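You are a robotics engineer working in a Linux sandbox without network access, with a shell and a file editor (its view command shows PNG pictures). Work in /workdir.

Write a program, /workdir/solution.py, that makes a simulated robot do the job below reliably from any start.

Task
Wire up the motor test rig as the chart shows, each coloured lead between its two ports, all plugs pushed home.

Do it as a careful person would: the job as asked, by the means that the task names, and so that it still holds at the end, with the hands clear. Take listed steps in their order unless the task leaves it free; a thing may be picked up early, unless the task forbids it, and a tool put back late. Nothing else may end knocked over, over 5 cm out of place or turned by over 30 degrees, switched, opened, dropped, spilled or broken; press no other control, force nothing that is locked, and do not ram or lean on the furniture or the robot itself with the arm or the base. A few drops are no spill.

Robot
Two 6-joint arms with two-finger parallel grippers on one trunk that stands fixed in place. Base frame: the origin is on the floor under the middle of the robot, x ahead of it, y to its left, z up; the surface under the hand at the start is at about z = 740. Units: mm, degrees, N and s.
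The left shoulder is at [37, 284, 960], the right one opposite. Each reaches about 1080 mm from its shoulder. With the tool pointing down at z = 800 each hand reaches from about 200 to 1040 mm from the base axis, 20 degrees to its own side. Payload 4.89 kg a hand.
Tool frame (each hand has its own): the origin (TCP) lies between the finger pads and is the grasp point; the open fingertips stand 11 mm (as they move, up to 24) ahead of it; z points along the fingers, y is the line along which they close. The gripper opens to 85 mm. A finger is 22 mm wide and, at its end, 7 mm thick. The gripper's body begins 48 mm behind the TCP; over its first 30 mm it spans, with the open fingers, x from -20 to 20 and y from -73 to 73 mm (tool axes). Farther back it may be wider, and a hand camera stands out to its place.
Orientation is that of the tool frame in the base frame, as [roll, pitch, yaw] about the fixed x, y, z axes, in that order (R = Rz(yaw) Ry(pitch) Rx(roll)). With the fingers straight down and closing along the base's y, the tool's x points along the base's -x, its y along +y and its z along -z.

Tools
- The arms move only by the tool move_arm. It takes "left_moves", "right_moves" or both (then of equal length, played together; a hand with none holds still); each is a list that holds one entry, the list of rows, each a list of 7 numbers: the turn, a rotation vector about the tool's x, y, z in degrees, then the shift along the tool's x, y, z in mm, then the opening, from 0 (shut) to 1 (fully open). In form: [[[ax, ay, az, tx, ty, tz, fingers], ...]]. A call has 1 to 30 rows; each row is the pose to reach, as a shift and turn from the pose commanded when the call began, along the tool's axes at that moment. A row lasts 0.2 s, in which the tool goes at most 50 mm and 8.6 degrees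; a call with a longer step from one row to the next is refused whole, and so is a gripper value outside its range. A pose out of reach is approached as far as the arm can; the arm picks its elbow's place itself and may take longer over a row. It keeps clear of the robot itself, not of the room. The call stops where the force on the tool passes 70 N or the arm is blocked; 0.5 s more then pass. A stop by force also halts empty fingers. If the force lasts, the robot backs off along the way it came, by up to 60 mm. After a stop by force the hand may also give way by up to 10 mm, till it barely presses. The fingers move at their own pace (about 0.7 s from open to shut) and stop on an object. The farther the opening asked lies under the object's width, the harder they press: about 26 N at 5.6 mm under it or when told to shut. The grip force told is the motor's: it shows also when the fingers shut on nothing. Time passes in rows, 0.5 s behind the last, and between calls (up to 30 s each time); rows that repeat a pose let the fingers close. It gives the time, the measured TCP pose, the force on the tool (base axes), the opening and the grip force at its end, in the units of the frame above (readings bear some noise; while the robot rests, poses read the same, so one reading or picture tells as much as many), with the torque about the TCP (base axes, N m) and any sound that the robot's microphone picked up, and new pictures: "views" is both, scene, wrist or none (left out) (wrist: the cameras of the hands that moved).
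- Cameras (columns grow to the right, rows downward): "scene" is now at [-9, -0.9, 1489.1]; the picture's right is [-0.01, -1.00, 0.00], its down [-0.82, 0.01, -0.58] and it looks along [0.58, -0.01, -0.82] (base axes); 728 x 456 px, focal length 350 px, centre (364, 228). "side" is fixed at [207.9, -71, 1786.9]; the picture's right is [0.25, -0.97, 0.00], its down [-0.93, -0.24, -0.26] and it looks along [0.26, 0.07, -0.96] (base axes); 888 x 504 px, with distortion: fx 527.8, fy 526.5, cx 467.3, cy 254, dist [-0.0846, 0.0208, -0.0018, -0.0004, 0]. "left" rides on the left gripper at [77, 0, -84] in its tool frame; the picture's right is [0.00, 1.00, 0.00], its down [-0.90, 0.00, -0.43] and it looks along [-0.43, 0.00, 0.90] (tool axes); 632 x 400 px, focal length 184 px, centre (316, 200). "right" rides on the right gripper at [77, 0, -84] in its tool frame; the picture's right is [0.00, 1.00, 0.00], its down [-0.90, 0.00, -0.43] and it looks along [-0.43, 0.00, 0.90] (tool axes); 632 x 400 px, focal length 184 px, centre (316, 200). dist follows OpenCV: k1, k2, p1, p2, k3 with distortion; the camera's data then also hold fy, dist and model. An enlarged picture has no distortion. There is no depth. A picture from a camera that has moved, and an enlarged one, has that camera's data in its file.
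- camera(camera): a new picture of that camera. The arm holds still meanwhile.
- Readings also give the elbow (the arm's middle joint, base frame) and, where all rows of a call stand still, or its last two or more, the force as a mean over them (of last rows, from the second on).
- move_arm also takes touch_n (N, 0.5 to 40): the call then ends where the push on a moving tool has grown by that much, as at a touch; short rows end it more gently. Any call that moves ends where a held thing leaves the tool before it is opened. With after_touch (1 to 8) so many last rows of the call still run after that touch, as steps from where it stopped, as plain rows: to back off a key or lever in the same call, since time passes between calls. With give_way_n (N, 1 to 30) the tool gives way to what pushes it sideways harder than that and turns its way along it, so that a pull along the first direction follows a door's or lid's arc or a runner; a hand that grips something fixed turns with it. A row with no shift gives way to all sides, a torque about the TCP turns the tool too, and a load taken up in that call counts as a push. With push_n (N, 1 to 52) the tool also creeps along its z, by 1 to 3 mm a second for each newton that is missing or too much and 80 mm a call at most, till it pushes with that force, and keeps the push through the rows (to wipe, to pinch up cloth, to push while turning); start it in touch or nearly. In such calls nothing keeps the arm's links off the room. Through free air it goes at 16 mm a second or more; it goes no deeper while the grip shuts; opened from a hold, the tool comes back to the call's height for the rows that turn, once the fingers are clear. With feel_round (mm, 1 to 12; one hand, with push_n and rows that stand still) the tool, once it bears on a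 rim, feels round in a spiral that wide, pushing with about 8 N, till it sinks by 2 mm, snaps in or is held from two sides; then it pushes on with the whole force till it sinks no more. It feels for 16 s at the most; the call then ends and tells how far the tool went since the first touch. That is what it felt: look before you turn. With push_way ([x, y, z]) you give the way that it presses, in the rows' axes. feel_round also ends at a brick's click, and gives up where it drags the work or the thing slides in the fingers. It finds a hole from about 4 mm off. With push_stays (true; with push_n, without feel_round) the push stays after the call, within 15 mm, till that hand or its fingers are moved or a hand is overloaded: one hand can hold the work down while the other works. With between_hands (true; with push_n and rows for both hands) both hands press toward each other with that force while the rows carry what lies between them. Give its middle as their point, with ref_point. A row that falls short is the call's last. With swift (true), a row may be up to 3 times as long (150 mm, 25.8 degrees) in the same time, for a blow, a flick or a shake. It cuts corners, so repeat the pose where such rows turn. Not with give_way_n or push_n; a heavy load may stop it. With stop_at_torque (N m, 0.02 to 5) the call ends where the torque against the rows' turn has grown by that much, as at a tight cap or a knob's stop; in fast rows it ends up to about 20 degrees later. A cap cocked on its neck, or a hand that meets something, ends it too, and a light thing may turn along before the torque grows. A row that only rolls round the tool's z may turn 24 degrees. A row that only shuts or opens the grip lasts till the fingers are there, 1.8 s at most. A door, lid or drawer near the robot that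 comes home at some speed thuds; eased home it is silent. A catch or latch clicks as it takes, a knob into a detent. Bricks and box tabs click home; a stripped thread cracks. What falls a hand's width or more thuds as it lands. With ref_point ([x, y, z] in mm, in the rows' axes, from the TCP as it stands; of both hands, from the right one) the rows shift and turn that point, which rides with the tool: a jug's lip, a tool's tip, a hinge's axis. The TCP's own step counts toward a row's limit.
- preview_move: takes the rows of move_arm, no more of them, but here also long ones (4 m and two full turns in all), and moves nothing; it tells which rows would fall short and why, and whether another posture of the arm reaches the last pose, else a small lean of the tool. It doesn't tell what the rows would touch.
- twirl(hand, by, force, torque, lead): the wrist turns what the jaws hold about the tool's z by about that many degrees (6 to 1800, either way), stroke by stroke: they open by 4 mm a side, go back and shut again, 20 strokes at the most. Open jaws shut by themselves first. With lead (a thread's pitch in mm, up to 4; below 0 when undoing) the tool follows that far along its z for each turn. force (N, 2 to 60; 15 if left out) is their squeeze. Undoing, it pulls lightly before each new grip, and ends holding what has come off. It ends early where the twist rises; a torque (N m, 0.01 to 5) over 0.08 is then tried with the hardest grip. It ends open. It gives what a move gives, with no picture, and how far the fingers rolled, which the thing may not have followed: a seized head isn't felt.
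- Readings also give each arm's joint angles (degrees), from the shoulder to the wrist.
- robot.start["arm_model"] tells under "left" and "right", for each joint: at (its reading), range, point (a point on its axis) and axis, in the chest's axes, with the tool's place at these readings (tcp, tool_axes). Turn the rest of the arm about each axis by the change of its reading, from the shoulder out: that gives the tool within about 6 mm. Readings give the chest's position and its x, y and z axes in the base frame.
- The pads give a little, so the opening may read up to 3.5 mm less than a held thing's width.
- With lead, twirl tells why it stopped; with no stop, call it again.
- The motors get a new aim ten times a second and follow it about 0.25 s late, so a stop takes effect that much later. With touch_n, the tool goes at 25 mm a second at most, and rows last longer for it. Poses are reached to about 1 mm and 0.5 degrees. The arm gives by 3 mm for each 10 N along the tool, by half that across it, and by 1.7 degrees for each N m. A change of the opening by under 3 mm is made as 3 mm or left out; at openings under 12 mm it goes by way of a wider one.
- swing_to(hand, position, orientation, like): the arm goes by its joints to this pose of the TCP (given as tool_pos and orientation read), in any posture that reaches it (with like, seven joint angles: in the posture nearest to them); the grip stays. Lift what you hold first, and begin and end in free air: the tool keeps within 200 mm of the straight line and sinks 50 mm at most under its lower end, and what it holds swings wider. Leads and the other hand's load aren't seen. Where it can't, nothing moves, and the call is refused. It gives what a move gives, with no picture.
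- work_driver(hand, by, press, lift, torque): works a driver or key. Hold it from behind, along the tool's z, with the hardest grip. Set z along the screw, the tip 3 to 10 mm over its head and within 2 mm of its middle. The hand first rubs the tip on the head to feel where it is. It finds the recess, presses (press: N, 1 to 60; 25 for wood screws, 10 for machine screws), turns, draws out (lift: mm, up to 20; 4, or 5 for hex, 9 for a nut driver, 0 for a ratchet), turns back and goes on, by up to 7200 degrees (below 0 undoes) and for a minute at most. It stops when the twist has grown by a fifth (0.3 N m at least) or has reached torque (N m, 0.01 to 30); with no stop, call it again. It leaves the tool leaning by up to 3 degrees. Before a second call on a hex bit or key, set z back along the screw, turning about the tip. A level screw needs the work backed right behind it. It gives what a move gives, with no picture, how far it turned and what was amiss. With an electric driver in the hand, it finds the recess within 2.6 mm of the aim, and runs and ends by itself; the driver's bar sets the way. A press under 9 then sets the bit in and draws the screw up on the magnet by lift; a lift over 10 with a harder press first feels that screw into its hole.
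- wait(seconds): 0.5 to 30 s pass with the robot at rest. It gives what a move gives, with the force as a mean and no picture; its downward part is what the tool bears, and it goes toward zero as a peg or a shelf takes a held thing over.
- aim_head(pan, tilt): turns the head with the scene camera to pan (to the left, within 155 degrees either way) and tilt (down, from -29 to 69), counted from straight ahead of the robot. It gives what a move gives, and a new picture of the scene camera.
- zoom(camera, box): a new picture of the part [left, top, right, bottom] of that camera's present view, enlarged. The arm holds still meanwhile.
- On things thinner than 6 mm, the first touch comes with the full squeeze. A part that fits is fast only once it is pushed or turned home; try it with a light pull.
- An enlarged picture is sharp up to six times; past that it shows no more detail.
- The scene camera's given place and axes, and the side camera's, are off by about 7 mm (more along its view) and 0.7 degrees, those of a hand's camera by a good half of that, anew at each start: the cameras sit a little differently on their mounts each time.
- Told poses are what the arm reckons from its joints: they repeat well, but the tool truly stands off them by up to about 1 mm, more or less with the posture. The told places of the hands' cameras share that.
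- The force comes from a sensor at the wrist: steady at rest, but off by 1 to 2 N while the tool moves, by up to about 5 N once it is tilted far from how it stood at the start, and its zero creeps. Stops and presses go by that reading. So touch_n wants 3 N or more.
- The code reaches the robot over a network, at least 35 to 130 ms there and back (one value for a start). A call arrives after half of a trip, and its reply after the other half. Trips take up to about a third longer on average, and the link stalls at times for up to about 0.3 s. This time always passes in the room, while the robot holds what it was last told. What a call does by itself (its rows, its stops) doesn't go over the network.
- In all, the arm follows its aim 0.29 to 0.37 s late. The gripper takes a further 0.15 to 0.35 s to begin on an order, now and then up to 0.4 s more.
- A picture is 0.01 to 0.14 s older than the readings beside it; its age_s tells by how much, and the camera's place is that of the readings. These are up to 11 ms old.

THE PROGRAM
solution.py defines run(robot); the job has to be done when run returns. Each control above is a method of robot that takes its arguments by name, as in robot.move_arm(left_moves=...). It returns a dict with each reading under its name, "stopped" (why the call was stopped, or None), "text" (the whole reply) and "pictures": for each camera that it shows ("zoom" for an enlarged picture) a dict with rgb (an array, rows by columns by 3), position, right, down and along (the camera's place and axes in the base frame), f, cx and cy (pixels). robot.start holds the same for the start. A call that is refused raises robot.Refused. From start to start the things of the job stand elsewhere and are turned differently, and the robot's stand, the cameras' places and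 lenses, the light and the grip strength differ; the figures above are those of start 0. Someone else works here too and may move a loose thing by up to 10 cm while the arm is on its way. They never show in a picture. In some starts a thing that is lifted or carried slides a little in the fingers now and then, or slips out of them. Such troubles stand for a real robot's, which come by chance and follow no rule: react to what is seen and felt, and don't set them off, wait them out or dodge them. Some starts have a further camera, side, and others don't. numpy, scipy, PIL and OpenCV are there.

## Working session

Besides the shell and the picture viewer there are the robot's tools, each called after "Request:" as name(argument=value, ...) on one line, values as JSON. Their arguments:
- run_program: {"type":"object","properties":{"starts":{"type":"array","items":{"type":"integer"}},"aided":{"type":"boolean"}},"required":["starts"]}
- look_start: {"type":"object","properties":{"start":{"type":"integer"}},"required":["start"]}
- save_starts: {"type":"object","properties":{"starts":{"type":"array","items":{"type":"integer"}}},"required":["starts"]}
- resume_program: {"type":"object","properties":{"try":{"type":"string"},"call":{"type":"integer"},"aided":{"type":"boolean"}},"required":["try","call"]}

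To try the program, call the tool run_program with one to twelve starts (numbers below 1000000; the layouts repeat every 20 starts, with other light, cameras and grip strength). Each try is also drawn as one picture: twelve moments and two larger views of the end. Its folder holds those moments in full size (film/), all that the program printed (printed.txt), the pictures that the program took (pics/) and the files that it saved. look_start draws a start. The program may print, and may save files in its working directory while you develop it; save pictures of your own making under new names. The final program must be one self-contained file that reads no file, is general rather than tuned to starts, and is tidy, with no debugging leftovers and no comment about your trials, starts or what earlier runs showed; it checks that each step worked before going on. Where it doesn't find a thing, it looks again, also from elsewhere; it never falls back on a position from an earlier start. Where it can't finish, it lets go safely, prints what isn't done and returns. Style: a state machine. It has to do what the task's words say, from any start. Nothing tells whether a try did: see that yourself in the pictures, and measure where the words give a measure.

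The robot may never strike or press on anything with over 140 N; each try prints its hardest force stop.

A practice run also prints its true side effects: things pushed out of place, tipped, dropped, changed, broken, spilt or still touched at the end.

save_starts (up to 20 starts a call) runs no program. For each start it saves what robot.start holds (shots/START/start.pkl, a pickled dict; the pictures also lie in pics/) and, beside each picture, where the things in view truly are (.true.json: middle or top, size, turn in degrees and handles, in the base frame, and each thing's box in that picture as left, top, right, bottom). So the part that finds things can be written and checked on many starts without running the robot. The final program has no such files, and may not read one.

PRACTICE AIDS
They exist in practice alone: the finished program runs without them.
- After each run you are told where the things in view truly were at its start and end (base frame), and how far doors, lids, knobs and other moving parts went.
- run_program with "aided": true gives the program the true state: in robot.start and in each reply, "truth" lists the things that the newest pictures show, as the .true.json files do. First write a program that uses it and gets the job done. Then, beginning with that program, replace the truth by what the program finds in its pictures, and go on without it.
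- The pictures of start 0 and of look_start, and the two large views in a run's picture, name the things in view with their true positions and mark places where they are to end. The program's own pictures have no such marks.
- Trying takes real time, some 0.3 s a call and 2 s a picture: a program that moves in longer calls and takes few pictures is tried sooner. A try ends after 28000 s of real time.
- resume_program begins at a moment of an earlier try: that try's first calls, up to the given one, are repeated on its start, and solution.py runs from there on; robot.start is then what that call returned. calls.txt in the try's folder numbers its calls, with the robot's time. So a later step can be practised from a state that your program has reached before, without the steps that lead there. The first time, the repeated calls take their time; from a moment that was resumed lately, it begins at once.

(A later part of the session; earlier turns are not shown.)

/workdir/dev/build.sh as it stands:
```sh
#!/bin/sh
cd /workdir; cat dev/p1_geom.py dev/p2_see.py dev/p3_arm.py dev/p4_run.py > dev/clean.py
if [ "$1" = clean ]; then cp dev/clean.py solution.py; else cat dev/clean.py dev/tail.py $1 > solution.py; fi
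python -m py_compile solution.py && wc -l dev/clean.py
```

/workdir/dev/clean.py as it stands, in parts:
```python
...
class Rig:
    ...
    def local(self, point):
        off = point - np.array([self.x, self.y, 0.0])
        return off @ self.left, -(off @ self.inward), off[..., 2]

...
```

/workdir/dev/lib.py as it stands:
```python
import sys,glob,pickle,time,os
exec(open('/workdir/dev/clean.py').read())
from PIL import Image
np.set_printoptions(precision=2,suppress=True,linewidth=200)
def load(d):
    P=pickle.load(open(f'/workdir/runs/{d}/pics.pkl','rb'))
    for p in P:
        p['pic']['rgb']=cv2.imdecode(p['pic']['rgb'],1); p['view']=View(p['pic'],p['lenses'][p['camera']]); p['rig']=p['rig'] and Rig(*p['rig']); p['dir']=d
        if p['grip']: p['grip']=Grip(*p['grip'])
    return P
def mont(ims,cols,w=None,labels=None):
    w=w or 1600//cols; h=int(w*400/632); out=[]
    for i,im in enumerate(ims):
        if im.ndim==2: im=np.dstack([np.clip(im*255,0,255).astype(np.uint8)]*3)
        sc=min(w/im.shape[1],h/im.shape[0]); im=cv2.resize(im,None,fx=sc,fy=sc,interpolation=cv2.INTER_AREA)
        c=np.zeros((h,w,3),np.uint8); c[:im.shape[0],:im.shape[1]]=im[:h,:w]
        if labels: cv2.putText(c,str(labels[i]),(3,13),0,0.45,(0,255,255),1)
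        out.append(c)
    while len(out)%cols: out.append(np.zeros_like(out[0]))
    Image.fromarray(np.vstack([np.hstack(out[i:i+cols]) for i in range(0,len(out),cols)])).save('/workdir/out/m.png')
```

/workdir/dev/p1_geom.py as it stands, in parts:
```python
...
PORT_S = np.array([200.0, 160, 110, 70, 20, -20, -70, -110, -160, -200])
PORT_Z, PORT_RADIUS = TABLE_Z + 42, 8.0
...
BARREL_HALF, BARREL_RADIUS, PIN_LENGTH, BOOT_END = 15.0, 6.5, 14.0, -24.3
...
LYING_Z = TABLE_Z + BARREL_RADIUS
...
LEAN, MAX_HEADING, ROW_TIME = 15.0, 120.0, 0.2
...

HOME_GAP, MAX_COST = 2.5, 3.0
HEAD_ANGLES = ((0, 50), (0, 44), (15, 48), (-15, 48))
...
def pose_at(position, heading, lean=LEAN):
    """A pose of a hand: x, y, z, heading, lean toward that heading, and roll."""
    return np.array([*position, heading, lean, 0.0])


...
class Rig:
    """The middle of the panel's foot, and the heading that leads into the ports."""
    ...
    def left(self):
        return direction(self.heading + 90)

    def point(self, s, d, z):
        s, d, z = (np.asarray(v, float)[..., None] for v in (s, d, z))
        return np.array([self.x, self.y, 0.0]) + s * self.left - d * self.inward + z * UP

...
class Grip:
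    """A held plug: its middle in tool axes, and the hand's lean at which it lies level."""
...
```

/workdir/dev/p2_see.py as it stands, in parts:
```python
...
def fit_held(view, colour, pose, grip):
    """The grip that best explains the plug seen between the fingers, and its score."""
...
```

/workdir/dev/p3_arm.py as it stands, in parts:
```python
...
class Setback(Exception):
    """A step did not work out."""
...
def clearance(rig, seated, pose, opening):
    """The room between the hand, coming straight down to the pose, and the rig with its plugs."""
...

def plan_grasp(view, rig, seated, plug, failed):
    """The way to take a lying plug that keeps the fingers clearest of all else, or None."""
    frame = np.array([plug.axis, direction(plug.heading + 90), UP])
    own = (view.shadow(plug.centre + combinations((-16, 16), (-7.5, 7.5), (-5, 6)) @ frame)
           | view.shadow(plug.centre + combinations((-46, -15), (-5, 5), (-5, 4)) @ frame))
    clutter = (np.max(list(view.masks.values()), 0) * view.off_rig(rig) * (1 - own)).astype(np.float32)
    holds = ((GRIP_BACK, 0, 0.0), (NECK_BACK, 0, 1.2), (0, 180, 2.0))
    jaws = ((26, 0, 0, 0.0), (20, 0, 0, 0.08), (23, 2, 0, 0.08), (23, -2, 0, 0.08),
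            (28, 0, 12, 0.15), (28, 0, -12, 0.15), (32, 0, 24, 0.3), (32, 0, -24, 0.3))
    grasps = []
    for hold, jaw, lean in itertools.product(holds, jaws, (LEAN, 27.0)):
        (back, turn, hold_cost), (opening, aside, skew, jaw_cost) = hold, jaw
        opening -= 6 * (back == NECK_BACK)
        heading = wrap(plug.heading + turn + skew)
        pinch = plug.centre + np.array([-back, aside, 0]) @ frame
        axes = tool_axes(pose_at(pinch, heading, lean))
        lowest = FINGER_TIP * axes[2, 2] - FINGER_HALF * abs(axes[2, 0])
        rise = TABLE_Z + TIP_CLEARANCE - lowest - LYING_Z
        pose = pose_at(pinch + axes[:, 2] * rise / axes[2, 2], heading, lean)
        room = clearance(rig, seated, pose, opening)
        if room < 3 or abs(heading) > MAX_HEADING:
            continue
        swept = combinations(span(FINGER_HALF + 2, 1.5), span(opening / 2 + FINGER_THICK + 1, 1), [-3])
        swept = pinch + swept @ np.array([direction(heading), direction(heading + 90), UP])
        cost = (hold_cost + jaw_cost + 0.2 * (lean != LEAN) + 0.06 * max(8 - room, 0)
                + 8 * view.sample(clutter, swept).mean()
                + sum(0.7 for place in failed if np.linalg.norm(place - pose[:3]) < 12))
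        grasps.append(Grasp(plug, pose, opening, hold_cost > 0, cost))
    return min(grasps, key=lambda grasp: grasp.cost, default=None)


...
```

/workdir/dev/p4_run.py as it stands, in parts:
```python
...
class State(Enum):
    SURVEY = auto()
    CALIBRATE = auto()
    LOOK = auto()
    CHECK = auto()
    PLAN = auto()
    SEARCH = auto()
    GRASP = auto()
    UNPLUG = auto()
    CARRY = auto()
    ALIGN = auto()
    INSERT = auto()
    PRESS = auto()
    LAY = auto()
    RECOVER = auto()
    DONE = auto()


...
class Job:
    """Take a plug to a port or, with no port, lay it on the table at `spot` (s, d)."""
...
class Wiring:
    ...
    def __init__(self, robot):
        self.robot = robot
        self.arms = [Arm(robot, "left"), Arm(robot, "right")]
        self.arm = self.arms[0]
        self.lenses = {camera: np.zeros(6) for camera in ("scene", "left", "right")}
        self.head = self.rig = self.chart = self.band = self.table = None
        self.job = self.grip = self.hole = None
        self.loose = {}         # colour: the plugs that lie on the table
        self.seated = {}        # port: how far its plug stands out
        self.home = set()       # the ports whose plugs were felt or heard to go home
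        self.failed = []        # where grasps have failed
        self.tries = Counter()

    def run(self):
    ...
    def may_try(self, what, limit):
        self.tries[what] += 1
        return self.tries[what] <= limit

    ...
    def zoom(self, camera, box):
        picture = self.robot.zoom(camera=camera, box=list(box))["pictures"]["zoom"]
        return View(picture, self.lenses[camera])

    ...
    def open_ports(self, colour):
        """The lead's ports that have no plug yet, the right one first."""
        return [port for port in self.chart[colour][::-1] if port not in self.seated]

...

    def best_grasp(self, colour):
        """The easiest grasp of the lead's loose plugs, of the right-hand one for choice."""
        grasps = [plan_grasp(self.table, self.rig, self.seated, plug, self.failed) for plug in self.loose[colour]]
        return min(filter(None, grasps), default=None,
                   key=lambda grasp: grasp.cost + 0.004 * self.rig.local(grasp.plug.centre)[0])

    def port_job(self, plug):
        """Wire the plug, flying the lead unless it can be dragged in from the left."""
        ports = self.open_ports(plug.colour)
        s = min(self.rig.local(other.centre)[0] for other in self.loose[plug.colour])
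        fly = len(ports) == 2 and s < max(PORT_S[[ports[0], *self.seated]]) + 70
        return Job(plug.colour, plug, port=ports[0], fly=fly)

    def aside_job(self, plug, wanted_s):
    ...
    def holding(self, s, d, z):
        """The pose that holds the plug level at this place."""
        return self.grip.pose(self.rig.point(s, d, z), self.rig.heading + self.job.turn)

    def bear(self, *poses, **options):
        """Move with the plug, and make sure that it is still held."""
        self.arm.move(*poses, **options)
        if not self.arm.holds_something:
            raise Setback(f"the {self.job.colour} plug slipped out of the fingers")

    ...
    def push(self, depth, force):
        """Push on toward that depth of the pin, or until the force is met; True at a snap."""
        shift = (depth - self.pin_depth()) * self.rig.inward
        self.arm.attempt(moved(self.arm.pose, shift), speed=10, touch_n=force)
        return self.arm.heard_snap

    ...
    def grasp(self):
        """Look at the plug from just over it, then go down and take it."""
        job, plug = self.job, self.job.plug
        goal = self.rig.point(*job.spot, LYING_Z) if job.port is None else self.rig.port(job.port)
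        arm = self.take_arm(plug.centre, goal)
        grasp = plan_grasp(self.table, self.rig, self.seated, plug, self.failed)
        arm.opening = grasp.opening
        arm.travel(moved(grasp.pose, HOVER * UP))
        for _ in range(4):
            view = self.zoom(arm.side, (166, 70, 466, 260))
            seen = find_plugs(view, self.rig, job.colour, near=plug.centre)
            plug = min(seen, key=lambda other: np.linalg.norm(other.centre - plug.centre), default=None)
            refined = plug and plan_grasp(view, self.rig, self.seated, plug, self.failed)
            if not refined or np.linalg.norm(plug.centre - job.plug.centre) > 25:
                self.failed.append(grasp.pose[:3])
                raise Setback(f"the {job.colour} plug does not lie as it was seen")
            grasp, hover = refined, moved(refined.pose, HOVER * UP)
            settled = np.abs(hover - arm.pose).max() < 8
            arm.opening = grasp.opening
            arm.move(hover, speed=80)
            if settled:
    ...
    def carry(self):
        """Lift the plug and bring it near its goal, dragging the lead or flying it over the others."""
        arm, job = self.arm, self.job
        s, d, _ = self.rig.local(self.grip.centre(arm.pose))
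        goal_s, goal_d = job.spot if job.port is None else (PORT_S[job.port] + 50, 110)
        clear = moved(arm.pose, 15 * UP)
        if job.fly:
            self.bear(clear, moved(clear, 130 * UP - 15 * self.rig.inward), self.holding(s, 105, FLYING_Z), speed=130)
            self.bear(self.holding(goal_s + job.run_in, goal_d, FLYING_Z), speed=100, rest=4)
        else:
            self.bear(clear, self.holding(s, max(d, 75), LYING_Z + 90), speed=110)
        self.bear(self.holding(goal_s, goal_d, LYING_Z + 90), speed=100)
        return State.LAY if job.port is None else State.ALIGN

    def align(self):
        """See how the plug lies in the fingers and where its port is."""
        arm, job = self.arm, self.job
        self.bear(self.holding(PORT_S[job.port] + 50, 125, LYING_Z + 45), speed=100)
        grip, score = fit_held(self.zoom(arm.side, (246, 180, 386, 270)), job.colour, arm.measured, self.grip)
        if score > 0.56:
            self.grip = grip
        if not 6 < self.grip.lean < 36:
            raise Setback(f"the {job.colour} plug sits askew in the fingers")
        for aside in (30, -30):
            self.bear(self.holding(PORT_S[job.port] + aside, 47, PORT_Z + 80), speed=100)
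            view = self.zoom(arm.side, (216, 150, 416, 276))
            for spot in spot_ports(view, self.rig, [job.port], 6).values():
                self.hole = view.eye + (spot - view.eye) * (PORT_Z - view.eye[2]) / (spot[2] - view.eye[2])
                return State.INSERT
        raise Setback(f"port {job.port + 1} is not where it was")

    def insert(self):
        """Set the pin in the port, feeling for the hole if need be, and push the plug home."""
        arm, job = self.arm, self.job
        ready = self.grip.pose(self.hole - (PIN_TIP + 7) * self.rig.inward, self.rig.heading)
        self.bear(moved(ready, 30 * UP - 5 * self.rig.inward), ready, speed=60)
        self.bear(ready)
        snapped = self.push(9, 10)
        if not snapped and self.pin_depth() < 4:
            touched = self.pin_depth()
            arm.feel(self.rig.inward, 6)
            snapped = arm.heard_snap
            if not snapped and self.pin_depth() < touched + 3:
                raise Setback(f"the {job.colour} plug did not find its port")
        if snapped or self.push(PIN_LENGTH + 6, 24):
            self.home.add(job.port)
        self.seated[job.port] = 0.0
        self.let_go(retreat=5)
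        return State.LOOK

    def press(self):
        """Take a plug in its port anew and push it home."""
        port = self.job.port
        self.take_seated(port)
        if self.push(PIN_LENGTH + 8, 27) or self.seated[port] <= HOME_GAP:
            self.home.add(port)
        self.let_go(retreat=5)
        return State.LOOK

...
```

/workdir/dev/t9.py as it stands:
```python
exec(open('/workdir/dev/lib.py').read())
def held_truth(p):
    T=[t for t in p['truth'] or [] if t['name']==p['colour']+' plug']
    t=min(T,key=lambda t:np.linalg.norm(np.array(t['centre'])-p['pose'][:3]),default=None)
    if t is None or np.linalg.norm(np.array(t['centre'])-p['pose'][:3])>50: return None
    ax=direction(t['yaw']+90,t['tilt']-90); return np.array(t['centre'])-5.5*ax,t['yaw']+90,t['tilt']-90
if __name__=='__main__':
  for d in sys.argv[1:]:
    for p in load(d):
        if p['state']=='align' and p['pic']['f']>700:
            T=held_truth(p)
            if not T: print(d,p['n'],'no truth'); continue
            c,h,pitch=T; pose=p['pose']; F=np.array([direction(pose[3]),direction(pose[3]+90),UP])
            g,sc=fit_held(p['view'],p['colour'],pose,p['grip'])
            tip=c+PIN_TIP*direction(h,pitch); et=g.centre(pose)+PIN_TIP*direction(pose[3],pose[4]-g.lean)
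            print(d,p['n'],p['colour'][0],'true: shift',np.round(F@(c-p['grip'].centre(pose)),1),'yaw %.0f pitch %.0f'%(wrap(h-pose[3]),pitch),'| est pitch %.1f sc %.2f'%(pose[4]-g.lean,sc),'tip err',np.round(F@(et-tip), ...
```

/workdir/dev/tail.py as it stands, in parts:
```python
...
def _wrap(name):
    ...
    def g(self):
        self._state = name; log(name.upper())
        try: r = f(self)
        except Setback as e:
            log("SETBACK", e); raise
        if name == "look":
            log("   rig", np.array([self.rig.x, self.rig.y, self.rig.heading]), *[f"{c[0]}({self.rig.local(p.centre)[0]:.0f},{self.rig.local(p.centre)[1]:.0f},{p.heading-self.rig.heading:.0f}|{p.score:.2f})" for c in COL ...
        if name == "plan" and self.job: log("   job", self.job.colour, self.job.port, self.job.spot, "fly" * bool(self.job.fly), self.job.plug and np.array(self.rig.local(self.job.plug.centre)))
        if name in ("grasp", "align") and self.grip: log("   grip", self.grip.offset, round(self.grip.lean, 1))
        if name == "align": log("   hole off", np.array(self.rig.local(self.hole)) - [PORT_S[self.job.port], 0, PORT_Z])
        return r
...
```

View /workdir/out/m.png

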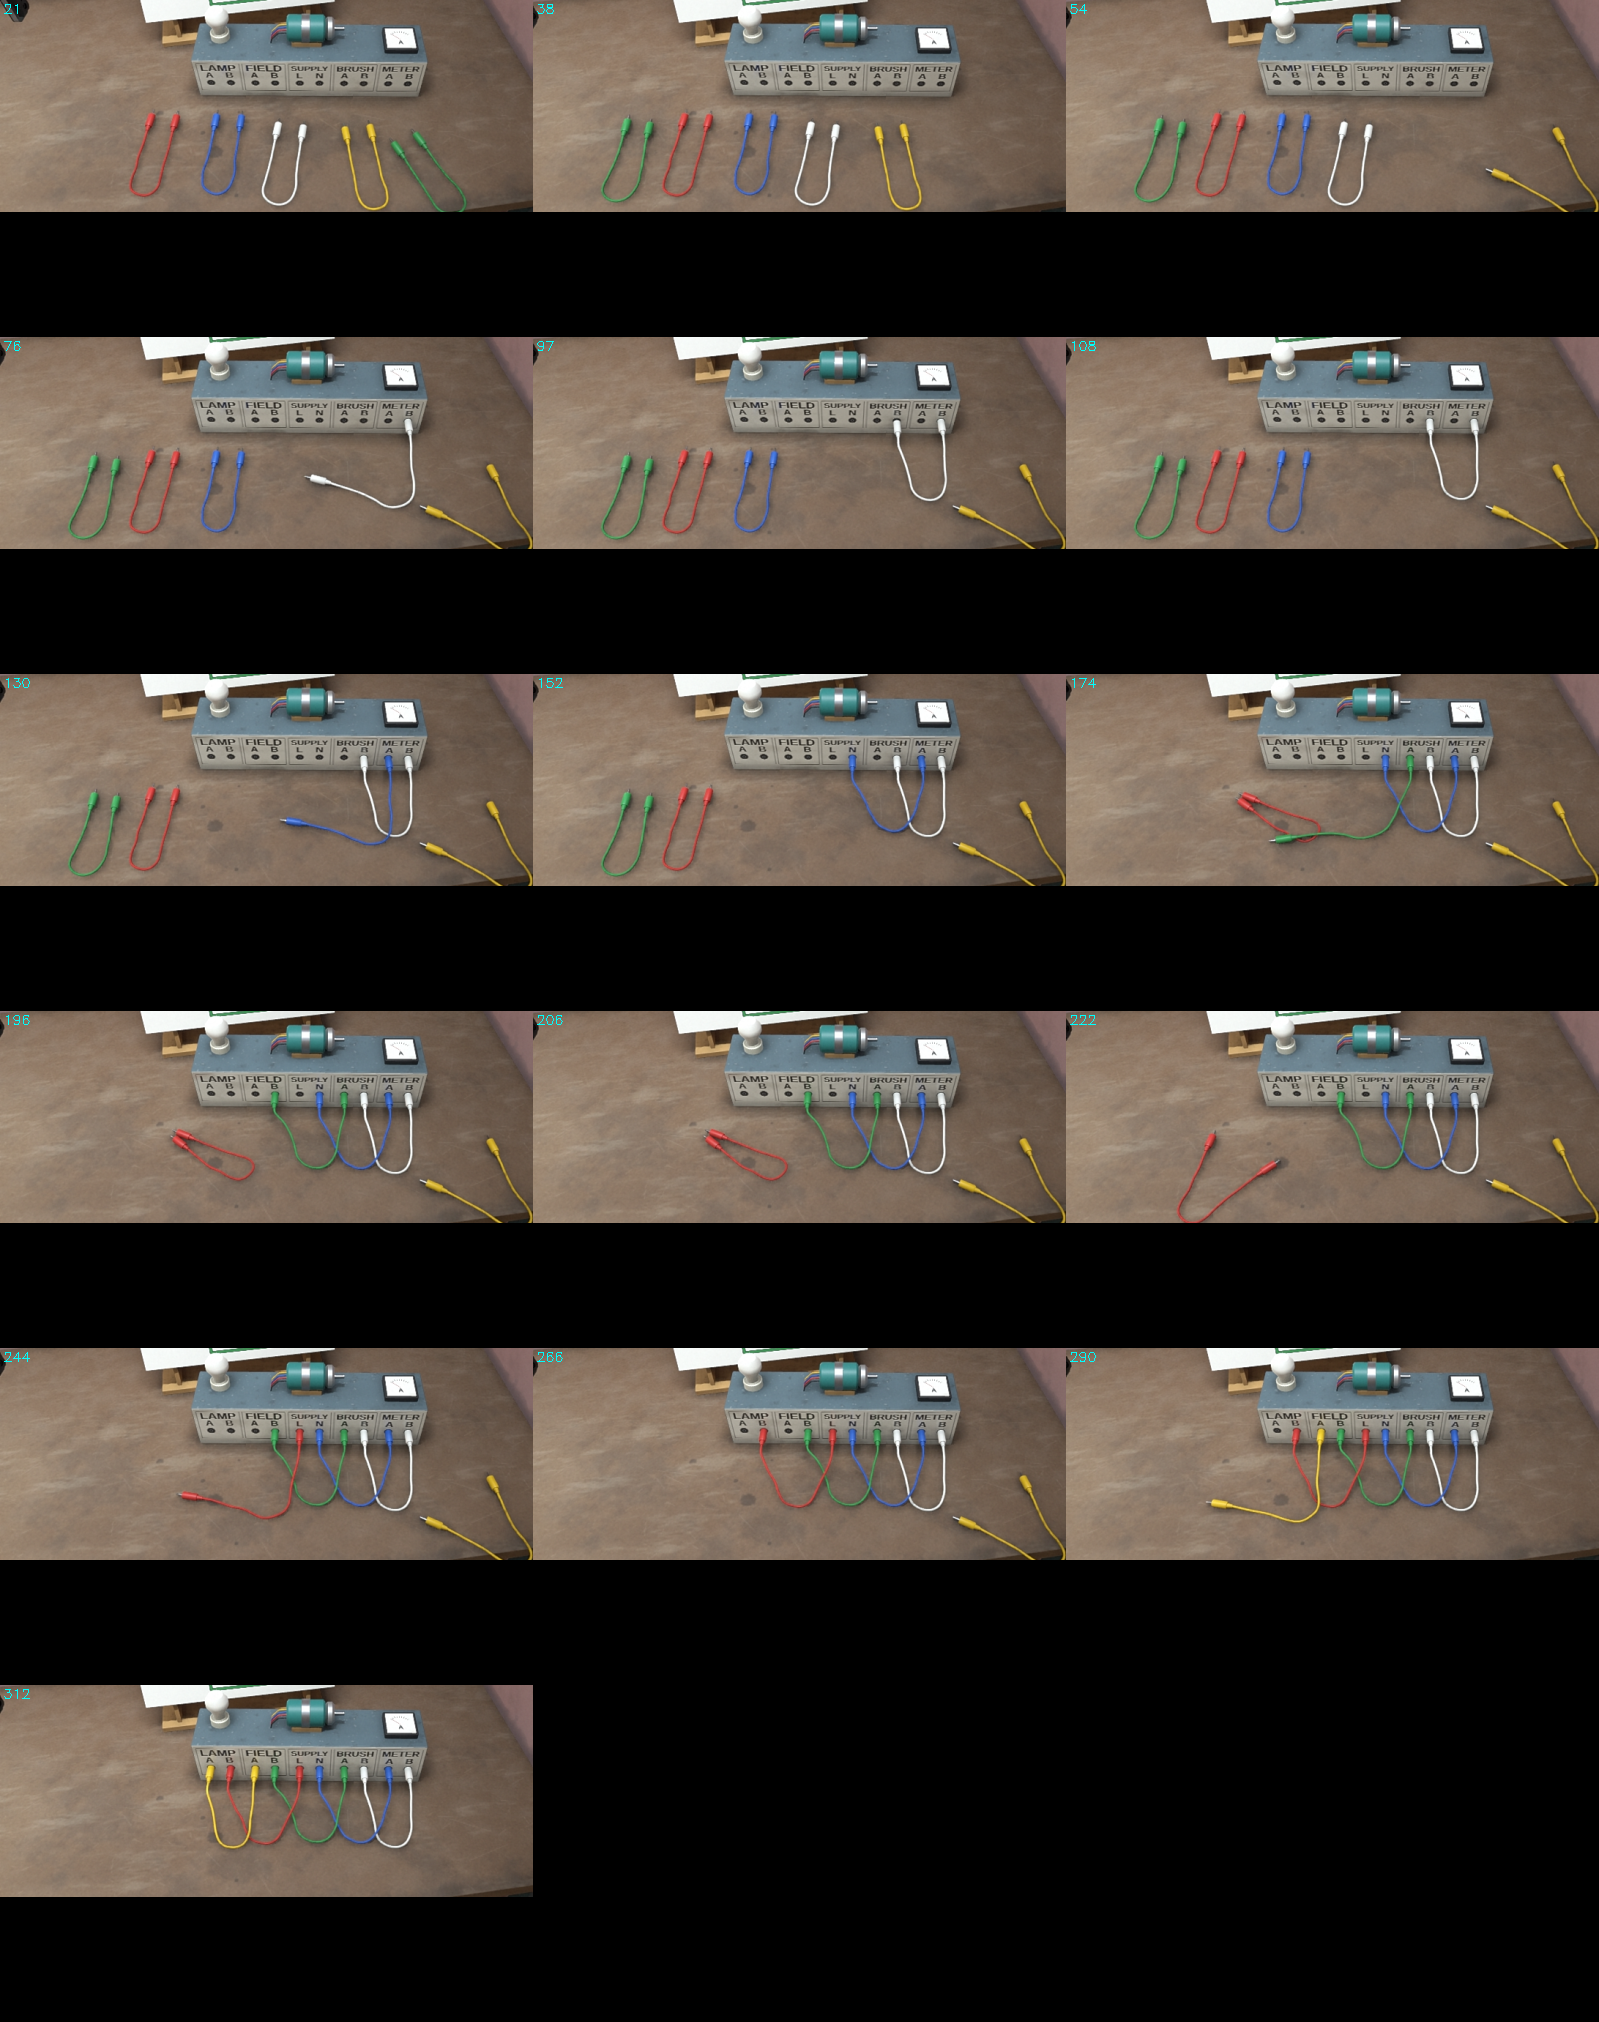

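```bash
cd /workdir && sed -n '/held.*19\.[0-9] score\|held.*score 0.62/,/^PLAN/p' runs/012_start1/log.txt | cut -c1-200 | head -60; python - <<'EOF'
exec(open('/workdir/dev/lib.py').read())
for p in load('012_start1'):
    if p['n'] in (98,109): print(p['n'],[(np.round(p['rig'].local(np.array(t['centre'])),1),t['tilt'],t['yaw']) for t in p['truth'] if t['name']=='white plug'])
EOF
```

```text
   held [-1.8  1.8 20.3] 19.5 score 0.62
  #88 t=151.7 r n=6  [-81.6  55.6 879.7] F [0.2, -0.8, -0.7] w 13.6 26.8  
  #89 zoom right
   grip [-1.8  1.8 20.3] 19.5
   hole off [-0.1 -0.5  0. ]
INSERT
  #90 t=154.1 r n=8  [-112.2   43.9  800.7] F [0.5, -0.8, -0.3] w 13.6 26.9  
  #91 t=155.0 r n=1  [-112.1   44.   800.6] F [0.5, -0.8, -0.4] w 13.6 26.4  
  #92 t=157.4 r n=9 {'touch_n': 10} [-110.5   29.5  800.2] F [-3.2, 2.9, -1.9] w 13.6 26.7  
   push (9, 10) depth 7.2 
  #93 t=159.3 r n=7 {'touch_n': 24} [-110.8   26.3  800.3] F [0.5, 2.9, -0.6] w 13.6 26.5 stopped in row 7 (right hand): the force on the tool changed by as much as was asked; the commanded pose now l
   push (20.0, 24) depth 10.3 
  #94 t=161.2 r n=4  [-111.8   26.6  800.5] F [0.4, -0.8, -0.1] w 22.4 0.0  
  #95 t=162.9 r n=5  [-111.8   36.4  860.8] F [0.7, -0.6, -0.9] w 22.4 0.0  
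LOOK
  #96 t=166.1 r n=13  [-355.5  255.  1181.5] F [0.5, 0.0, 0.1] w 22.4 0.1  
  #97 zoom scene
   rig [639.8   3.8  -0.4] r(267,75,-2|0.96) r(317,72,-1|0.95) g(379,94,5|0.94) g(426,86,4|0.93) b(187,72,-1|0.95) b(137,74,-2|0.95) y(-359,103,8|0.89) y(-232,193,59|0.76)
CHECK
  #98 zoom scene
   seats -3.0|0.00 -3.0|0.00 -3.0|0.00 -3.0|0.00 -3.0|0.00 -3.0|0.00 -3.0|0.00 4.2|0.94 -3.0|0.00 -0.2|0.89
PRESS
  #99 t=170.3 r n=13  [-110.5   36.8  859.6] F [0.3, -0.5, -0.1] w 22.4 0.1  
  #100 t=171.5 r n=3  [-110.6   26.4  820.3] F [0.2, -0.3, -0.1] w 22.4 0.2  
  #101 t=173.2 r n=5 {'touch_n': 8} [-110.    26.5  800.3] F [0.5, -0.6, 0.1] w 22.4 0.0  
  #102 t=175.1 r n=4  [-110.1   26.7  800.3] F [0.5, -1.1, 0.3] w 13.6 27.0  
  #103 t=177.1 r n=7 {'touch_n': 27} [-110.1   21.9  800.9] F [-20.6, -5.6, 4.0] w 13.6 26.7  ['heard: snap']
   push (22.0, 27) depth 14.3 snap
  #104 t=178.2 r n=2  [-110.    21.9  801. ] F [0.0, -3.3, -0.2] w 13.6 26.8  
  #105 t=180.1 r n=4  [-109.5   21.8  800.9] F [-0.1, -0.9, -0.3] w 22.4 0.1  
  #106 t=181.7 r n=5  [-109.4   31.8  860.9] F [0.5, -0.6, -0.9] w 22.4 0.0  
LOOK
  #107 t=185.0 r n=13  [-357.   256.  1179.8] F [0.2, 0.0, 0.0] w 22.4 0.1  
  #108 zoom scene
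   rig [639.8   3.8  -0.4] r(266,75,-2|0.96) r(316,72,-2|0.95) g(379,94,5|0.94) g(426,86,4|0.93) b(137,73,-2|0.95) b(187,72,-1|0.95) y(-359,103,8|0.89) y(-232,193,59|0.75)
CHECK
  #109 zoom scene
   seats -3.0|0.00 -3.0|0.00 -3.0|0.00 -3.0|0.00 -3.0|0.00 -3.0|0.00 -3.0|0.00 0.0|0.92 -3.0|0.00 -0.2|0.89
PLAN
   held [-4.6  0.6 22.7] 19.5 score 0.86
  #186 t=309.4 l n=6  [ 99.2  58.8 882.3] F [1.1, 0.3, -0.7] w 14.5 27.7  
  #187 zoom left
   grip [-4.6  0.6 22.7] 19.5
   hole off [0.1 0.5 0. ]
INSERT
  #188 t=311.8 l n=8  [ 69.5  48.6 801.3] F [1.4, 1.0, 0.0] w 14.5 26.2  
  #189 t=312.6 l n=1  [ 69.7  48.4 802.5] F [1.3, 0.1, -0.4] w 14.5 27.0  
  #190 t=315.1 l n=9 {'touch_n': 10} [ 69.8  34.6 801.7] F [-5.5, 0.2, -1.2] w 14.5 26.6  
   push (9, 10) depth 6.8 
  #191 t=317.1 l n=7 {'touch_n': 24} [ 69.9  25.1 801.8] F [-18.2, 1.1, 1.1] w 14.5 26.6  ['heard: snap']
   push (20.0, 24) depth 16.1 snap
  #192 t=318.2 l n=2  [ 69.9  25.2 801.6] F [-1.2, 0.0, -0.5] w 14.5 26.7  
  #193 t=320.1 l n=4  [ 69.9  25.2 801.7] F [-0.3, 0.2, -0.3] w 22.4 0.1  
  #194 t=321.8 l n=5  [ 69.8  35.4 861.2] F [0.5, 1.3, -0.6] w 22.4 0.1  
LOOK
  #195 t=325.3 l n=14  [ 345.7  261.  1180.2] F [0.2, 0.5, 0.3] w 22.4 0.1  
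  #196 zoom scene
   rig [639.8   3.8  -0.4] r(248,79,64|0.85) r(252,98,51|0.81) y(-359,102,8|0.89) y(-231,193,59|0.75)
CHECK
  #197 zoom scene
98 [(array([-110.9,   16. ,  782. ]), 91, -90.0), (array([-200.9,   10.4,  782. ]), 90, -90.0)]
109 [(array([-109.9,   12. ,  782. ]), 90, -91.0), (array([-200.9,   10.4,  782. ]), 90, -90.0)]
```

```bash
cd /workdir && python - <<'EOF'
def sub(p,a,b,n=1):
    s=open(p).read(); assert s.count(a)>=1,(p,a); open(p,'w').write(s.replace(a,b))
P1,P2,P3,P4=('dev/p1_geom.py','dev/p2_see.py','dev/p3_arm.py','dev/p4_run.py')
sub(P1,"HOME_GAP, MAX_COST = 2.5, 3.0","HOME_GAP, MAX_COST = 2.0, 3.0")
sub(P3,"def plan_grasp(view, rig, seated, plug, failed):","def plan_grasp(view, rig, seated, plug, failed, least_lean):")
sub(P3,"itertools.product(holds, jaws, (LEAN, 27.0)):","itertools.product(holds, jaws, {least_lean, max(least_lean, 27.0)}):")
sub(P3,"0.2 * (lean != LEAN)","0.2 * (lean > least_lean)")
sub(P4,'''        self.failed = []        # where grasps have failed
''','''        self.failed = []        # where grasps have failed
        self.leans = {}         # colour: the lean that suits a plug whose cord holds its nose up
''')
sub(P4,'''    def best_grasp(self, colour):
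        """The easiest grasp of the lead's loose plugs, of the right-hand one for choice."""
        grasps = [plan_grasp(self.table, self.rig, self.seated, plug, self.failed) for plug in self.loose[colour]]
''','''    def grasp_for(self, plug, view):
        return plan_grasp(view, self.rig, self.seated, plug, self.failed, self.leans.get(plug.colour, LEAN))

    def best_grasp(self, colour):
        """The easiest grasp of the lead's loose plugs, of the right-hand one for choice."""
        grasps = [self.grasp_for(plug, self.table) for plug in self.loose[colour]]
''')
sub(P4,"grasp = plan_grasp(self.table, self.rig, self.seated, plug, self.failed)","grasp = self.grasp_for(plug, self.table)")
sub(P4,"plug and plan_grasp(view, self.rig, self.seated, plug, self.failed)","plug and self.grasp_for(plug, view)")
sub(P4,'''        """Wire the plug, flying the lead unless it can be dragged in from the left."""
        ports = self.open_ports(plug.colour)
        s = min(self.rig.local(other.centre)[0] for other in self.loose[plug.colour])
        fly = len(ports) == 2 and s < max(PORT_S[[ports[0], *self.seated]]) + 70
        return Job(plug.colour, plug, port=ports[0], fly=fly)
''','''        """Wire the plug, flying the lead unless it can be dragged in from the left over open table."""
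        ports = self.open_ports(plug.colour)
        places = {colour: [self.rig.local(other.centre)[0] for other in plugs] for colour, plugs in self.loose.items()}
        own = places.pop(plug.colour)
        from_left = min(own) > max(PORT_S[[ports[0], *self.seated]]) + 70
        blocked = any(PORT_S[ports[0]] < s < max(own) for others in places.values() for s in others)
        return Job(plug.colour, plug, port=ports[0], fly=len(ports) == 2 and (blocked or not from_left))
''')
s=open(P4).read()
a=s.index("    def align(self):"); b=s.index("        for aside in (30, -30):")
s=s[:a]+'''    def inspect(self):
        """See how the plug lies in the fingers, and whether it can go home so."""
        arm, job = self.arm, self.job
        pose = self.holding(PORT_S[job.port] + 50, 125, LYING_Z + 45)
        self.bear(pose_at(pose[:3], pose[3]), speed=100)
        grip, score = fit_held(self.zoom(arm.side, (246, 180, 386, 270)), job.colour, arm.measured, self.grip)
        if score < 0.63:
            if self.may_try(("unsure", job.port), 3):
                raise Setback(f"the {job.colour} plug has shifted in the fingers")
            return State.ALIGN
        nose_up, self.grip = self.grip.lean - grip.lean, grip
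        if grip.lean > 40 or clearance(self.rig, (), self.holding(PORT_S[job.port], BARREL_HALF, PORT_Z), 14) < 2:
            self.leans[job.colour] = LEAN + np.clip(nose_up, 0, 20)
            raise Setback(f"the {job.colour} plug sits askew in the fingers")
        return State.ALIGN

    def align(self):
        """See where the port is from just in front of it."""
        arm, job = self.arm, self.job
'''+s[b:]
s=s.replace("    ALIGN = auto()","    INSPECT = auto()\n    ALIGN = auto()").replace("return State.LAY if job.port is None else State.ALIGN","return State.LAY if job.port is None else State.INSPECT")
s=s.replace('''        if snapped or self.push(PIN_LENGTH + 6, 24):
            self.home.add(job.port)
        self.seated[job.port] = 0.0
''','''        if not (snapped or self.push(PIN_LENGTH + 6, 24) or self.push(PIN_LENGTH + 7, 32)):
            raise Setback(f"the {job.colour} plug did not snap home")
        self.seated[job.port] = 0.0
        self.home.add(job.port)
        self.leans.pop(job.colour, None)
''')
s=s.replace("if self.push(PIN_LENGTH + 8, 27) or","if self.push(PIN_LENGTH + 8, 30) or")
open(P4,'w').write(s)
sub('dev/tail.py','if name in ("grasp", "align") and self.grip','if name in ("grasp", "inspect") and self.grip')
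sub('dev/t9.py',"p['state']=='align'","p['state'] in ('align','inspect')")
EOF
dev/build.sh; python - <<'EOF'
exec(open('/workdir/dev/lib.py').read())
rig=Rig(600,0,0)
for lean in (0,3,6,9,12,15,27,40):
    out=[]
    for back in (-3,0,2.5,5):
        s,c=np.sin(np.radians(15)),np.cos(np.radians(15))
        g=Grip(np.array([-back,0,21.5]),lean); out.append(clearance(rig,(),g.pose(rig.point(20,15,PORT_Z),0),14))
    print(lean,np.array(out))
EOF
```

```text
1170 dev/clean.py
0 [0. 0. 0. 0.]
3 [0.   0.   0.   1.78]
6 [0.   0.7  3.19 5.67]
9 [0.65 3.62 6.08 8.55]
12 [0.79 3.72 6.17 8.61]
15 [0.83 3.73 6.14 8.56]
27 [1.39 4.06 6.29 8.52]
40 [2.67 4.97 6.88 8.8 ]
```

```bash
cd /workdir && ls runs/012_start1 runs/012_start1/film | head -40
```

```text
runs/012_start1:
calls.txt
film
film.png
log.txt
pics
pics.pkl
printed.txt
solution.py

runs/012_start1/film:
00_0s.png
01_23s.png
02_52s.png
03_74s.png
04_100s.png
05_129s.png
06_175s.png
07_220s.png
08_276s.png
09_347s.png
10_432s.png
11_520s.png
```

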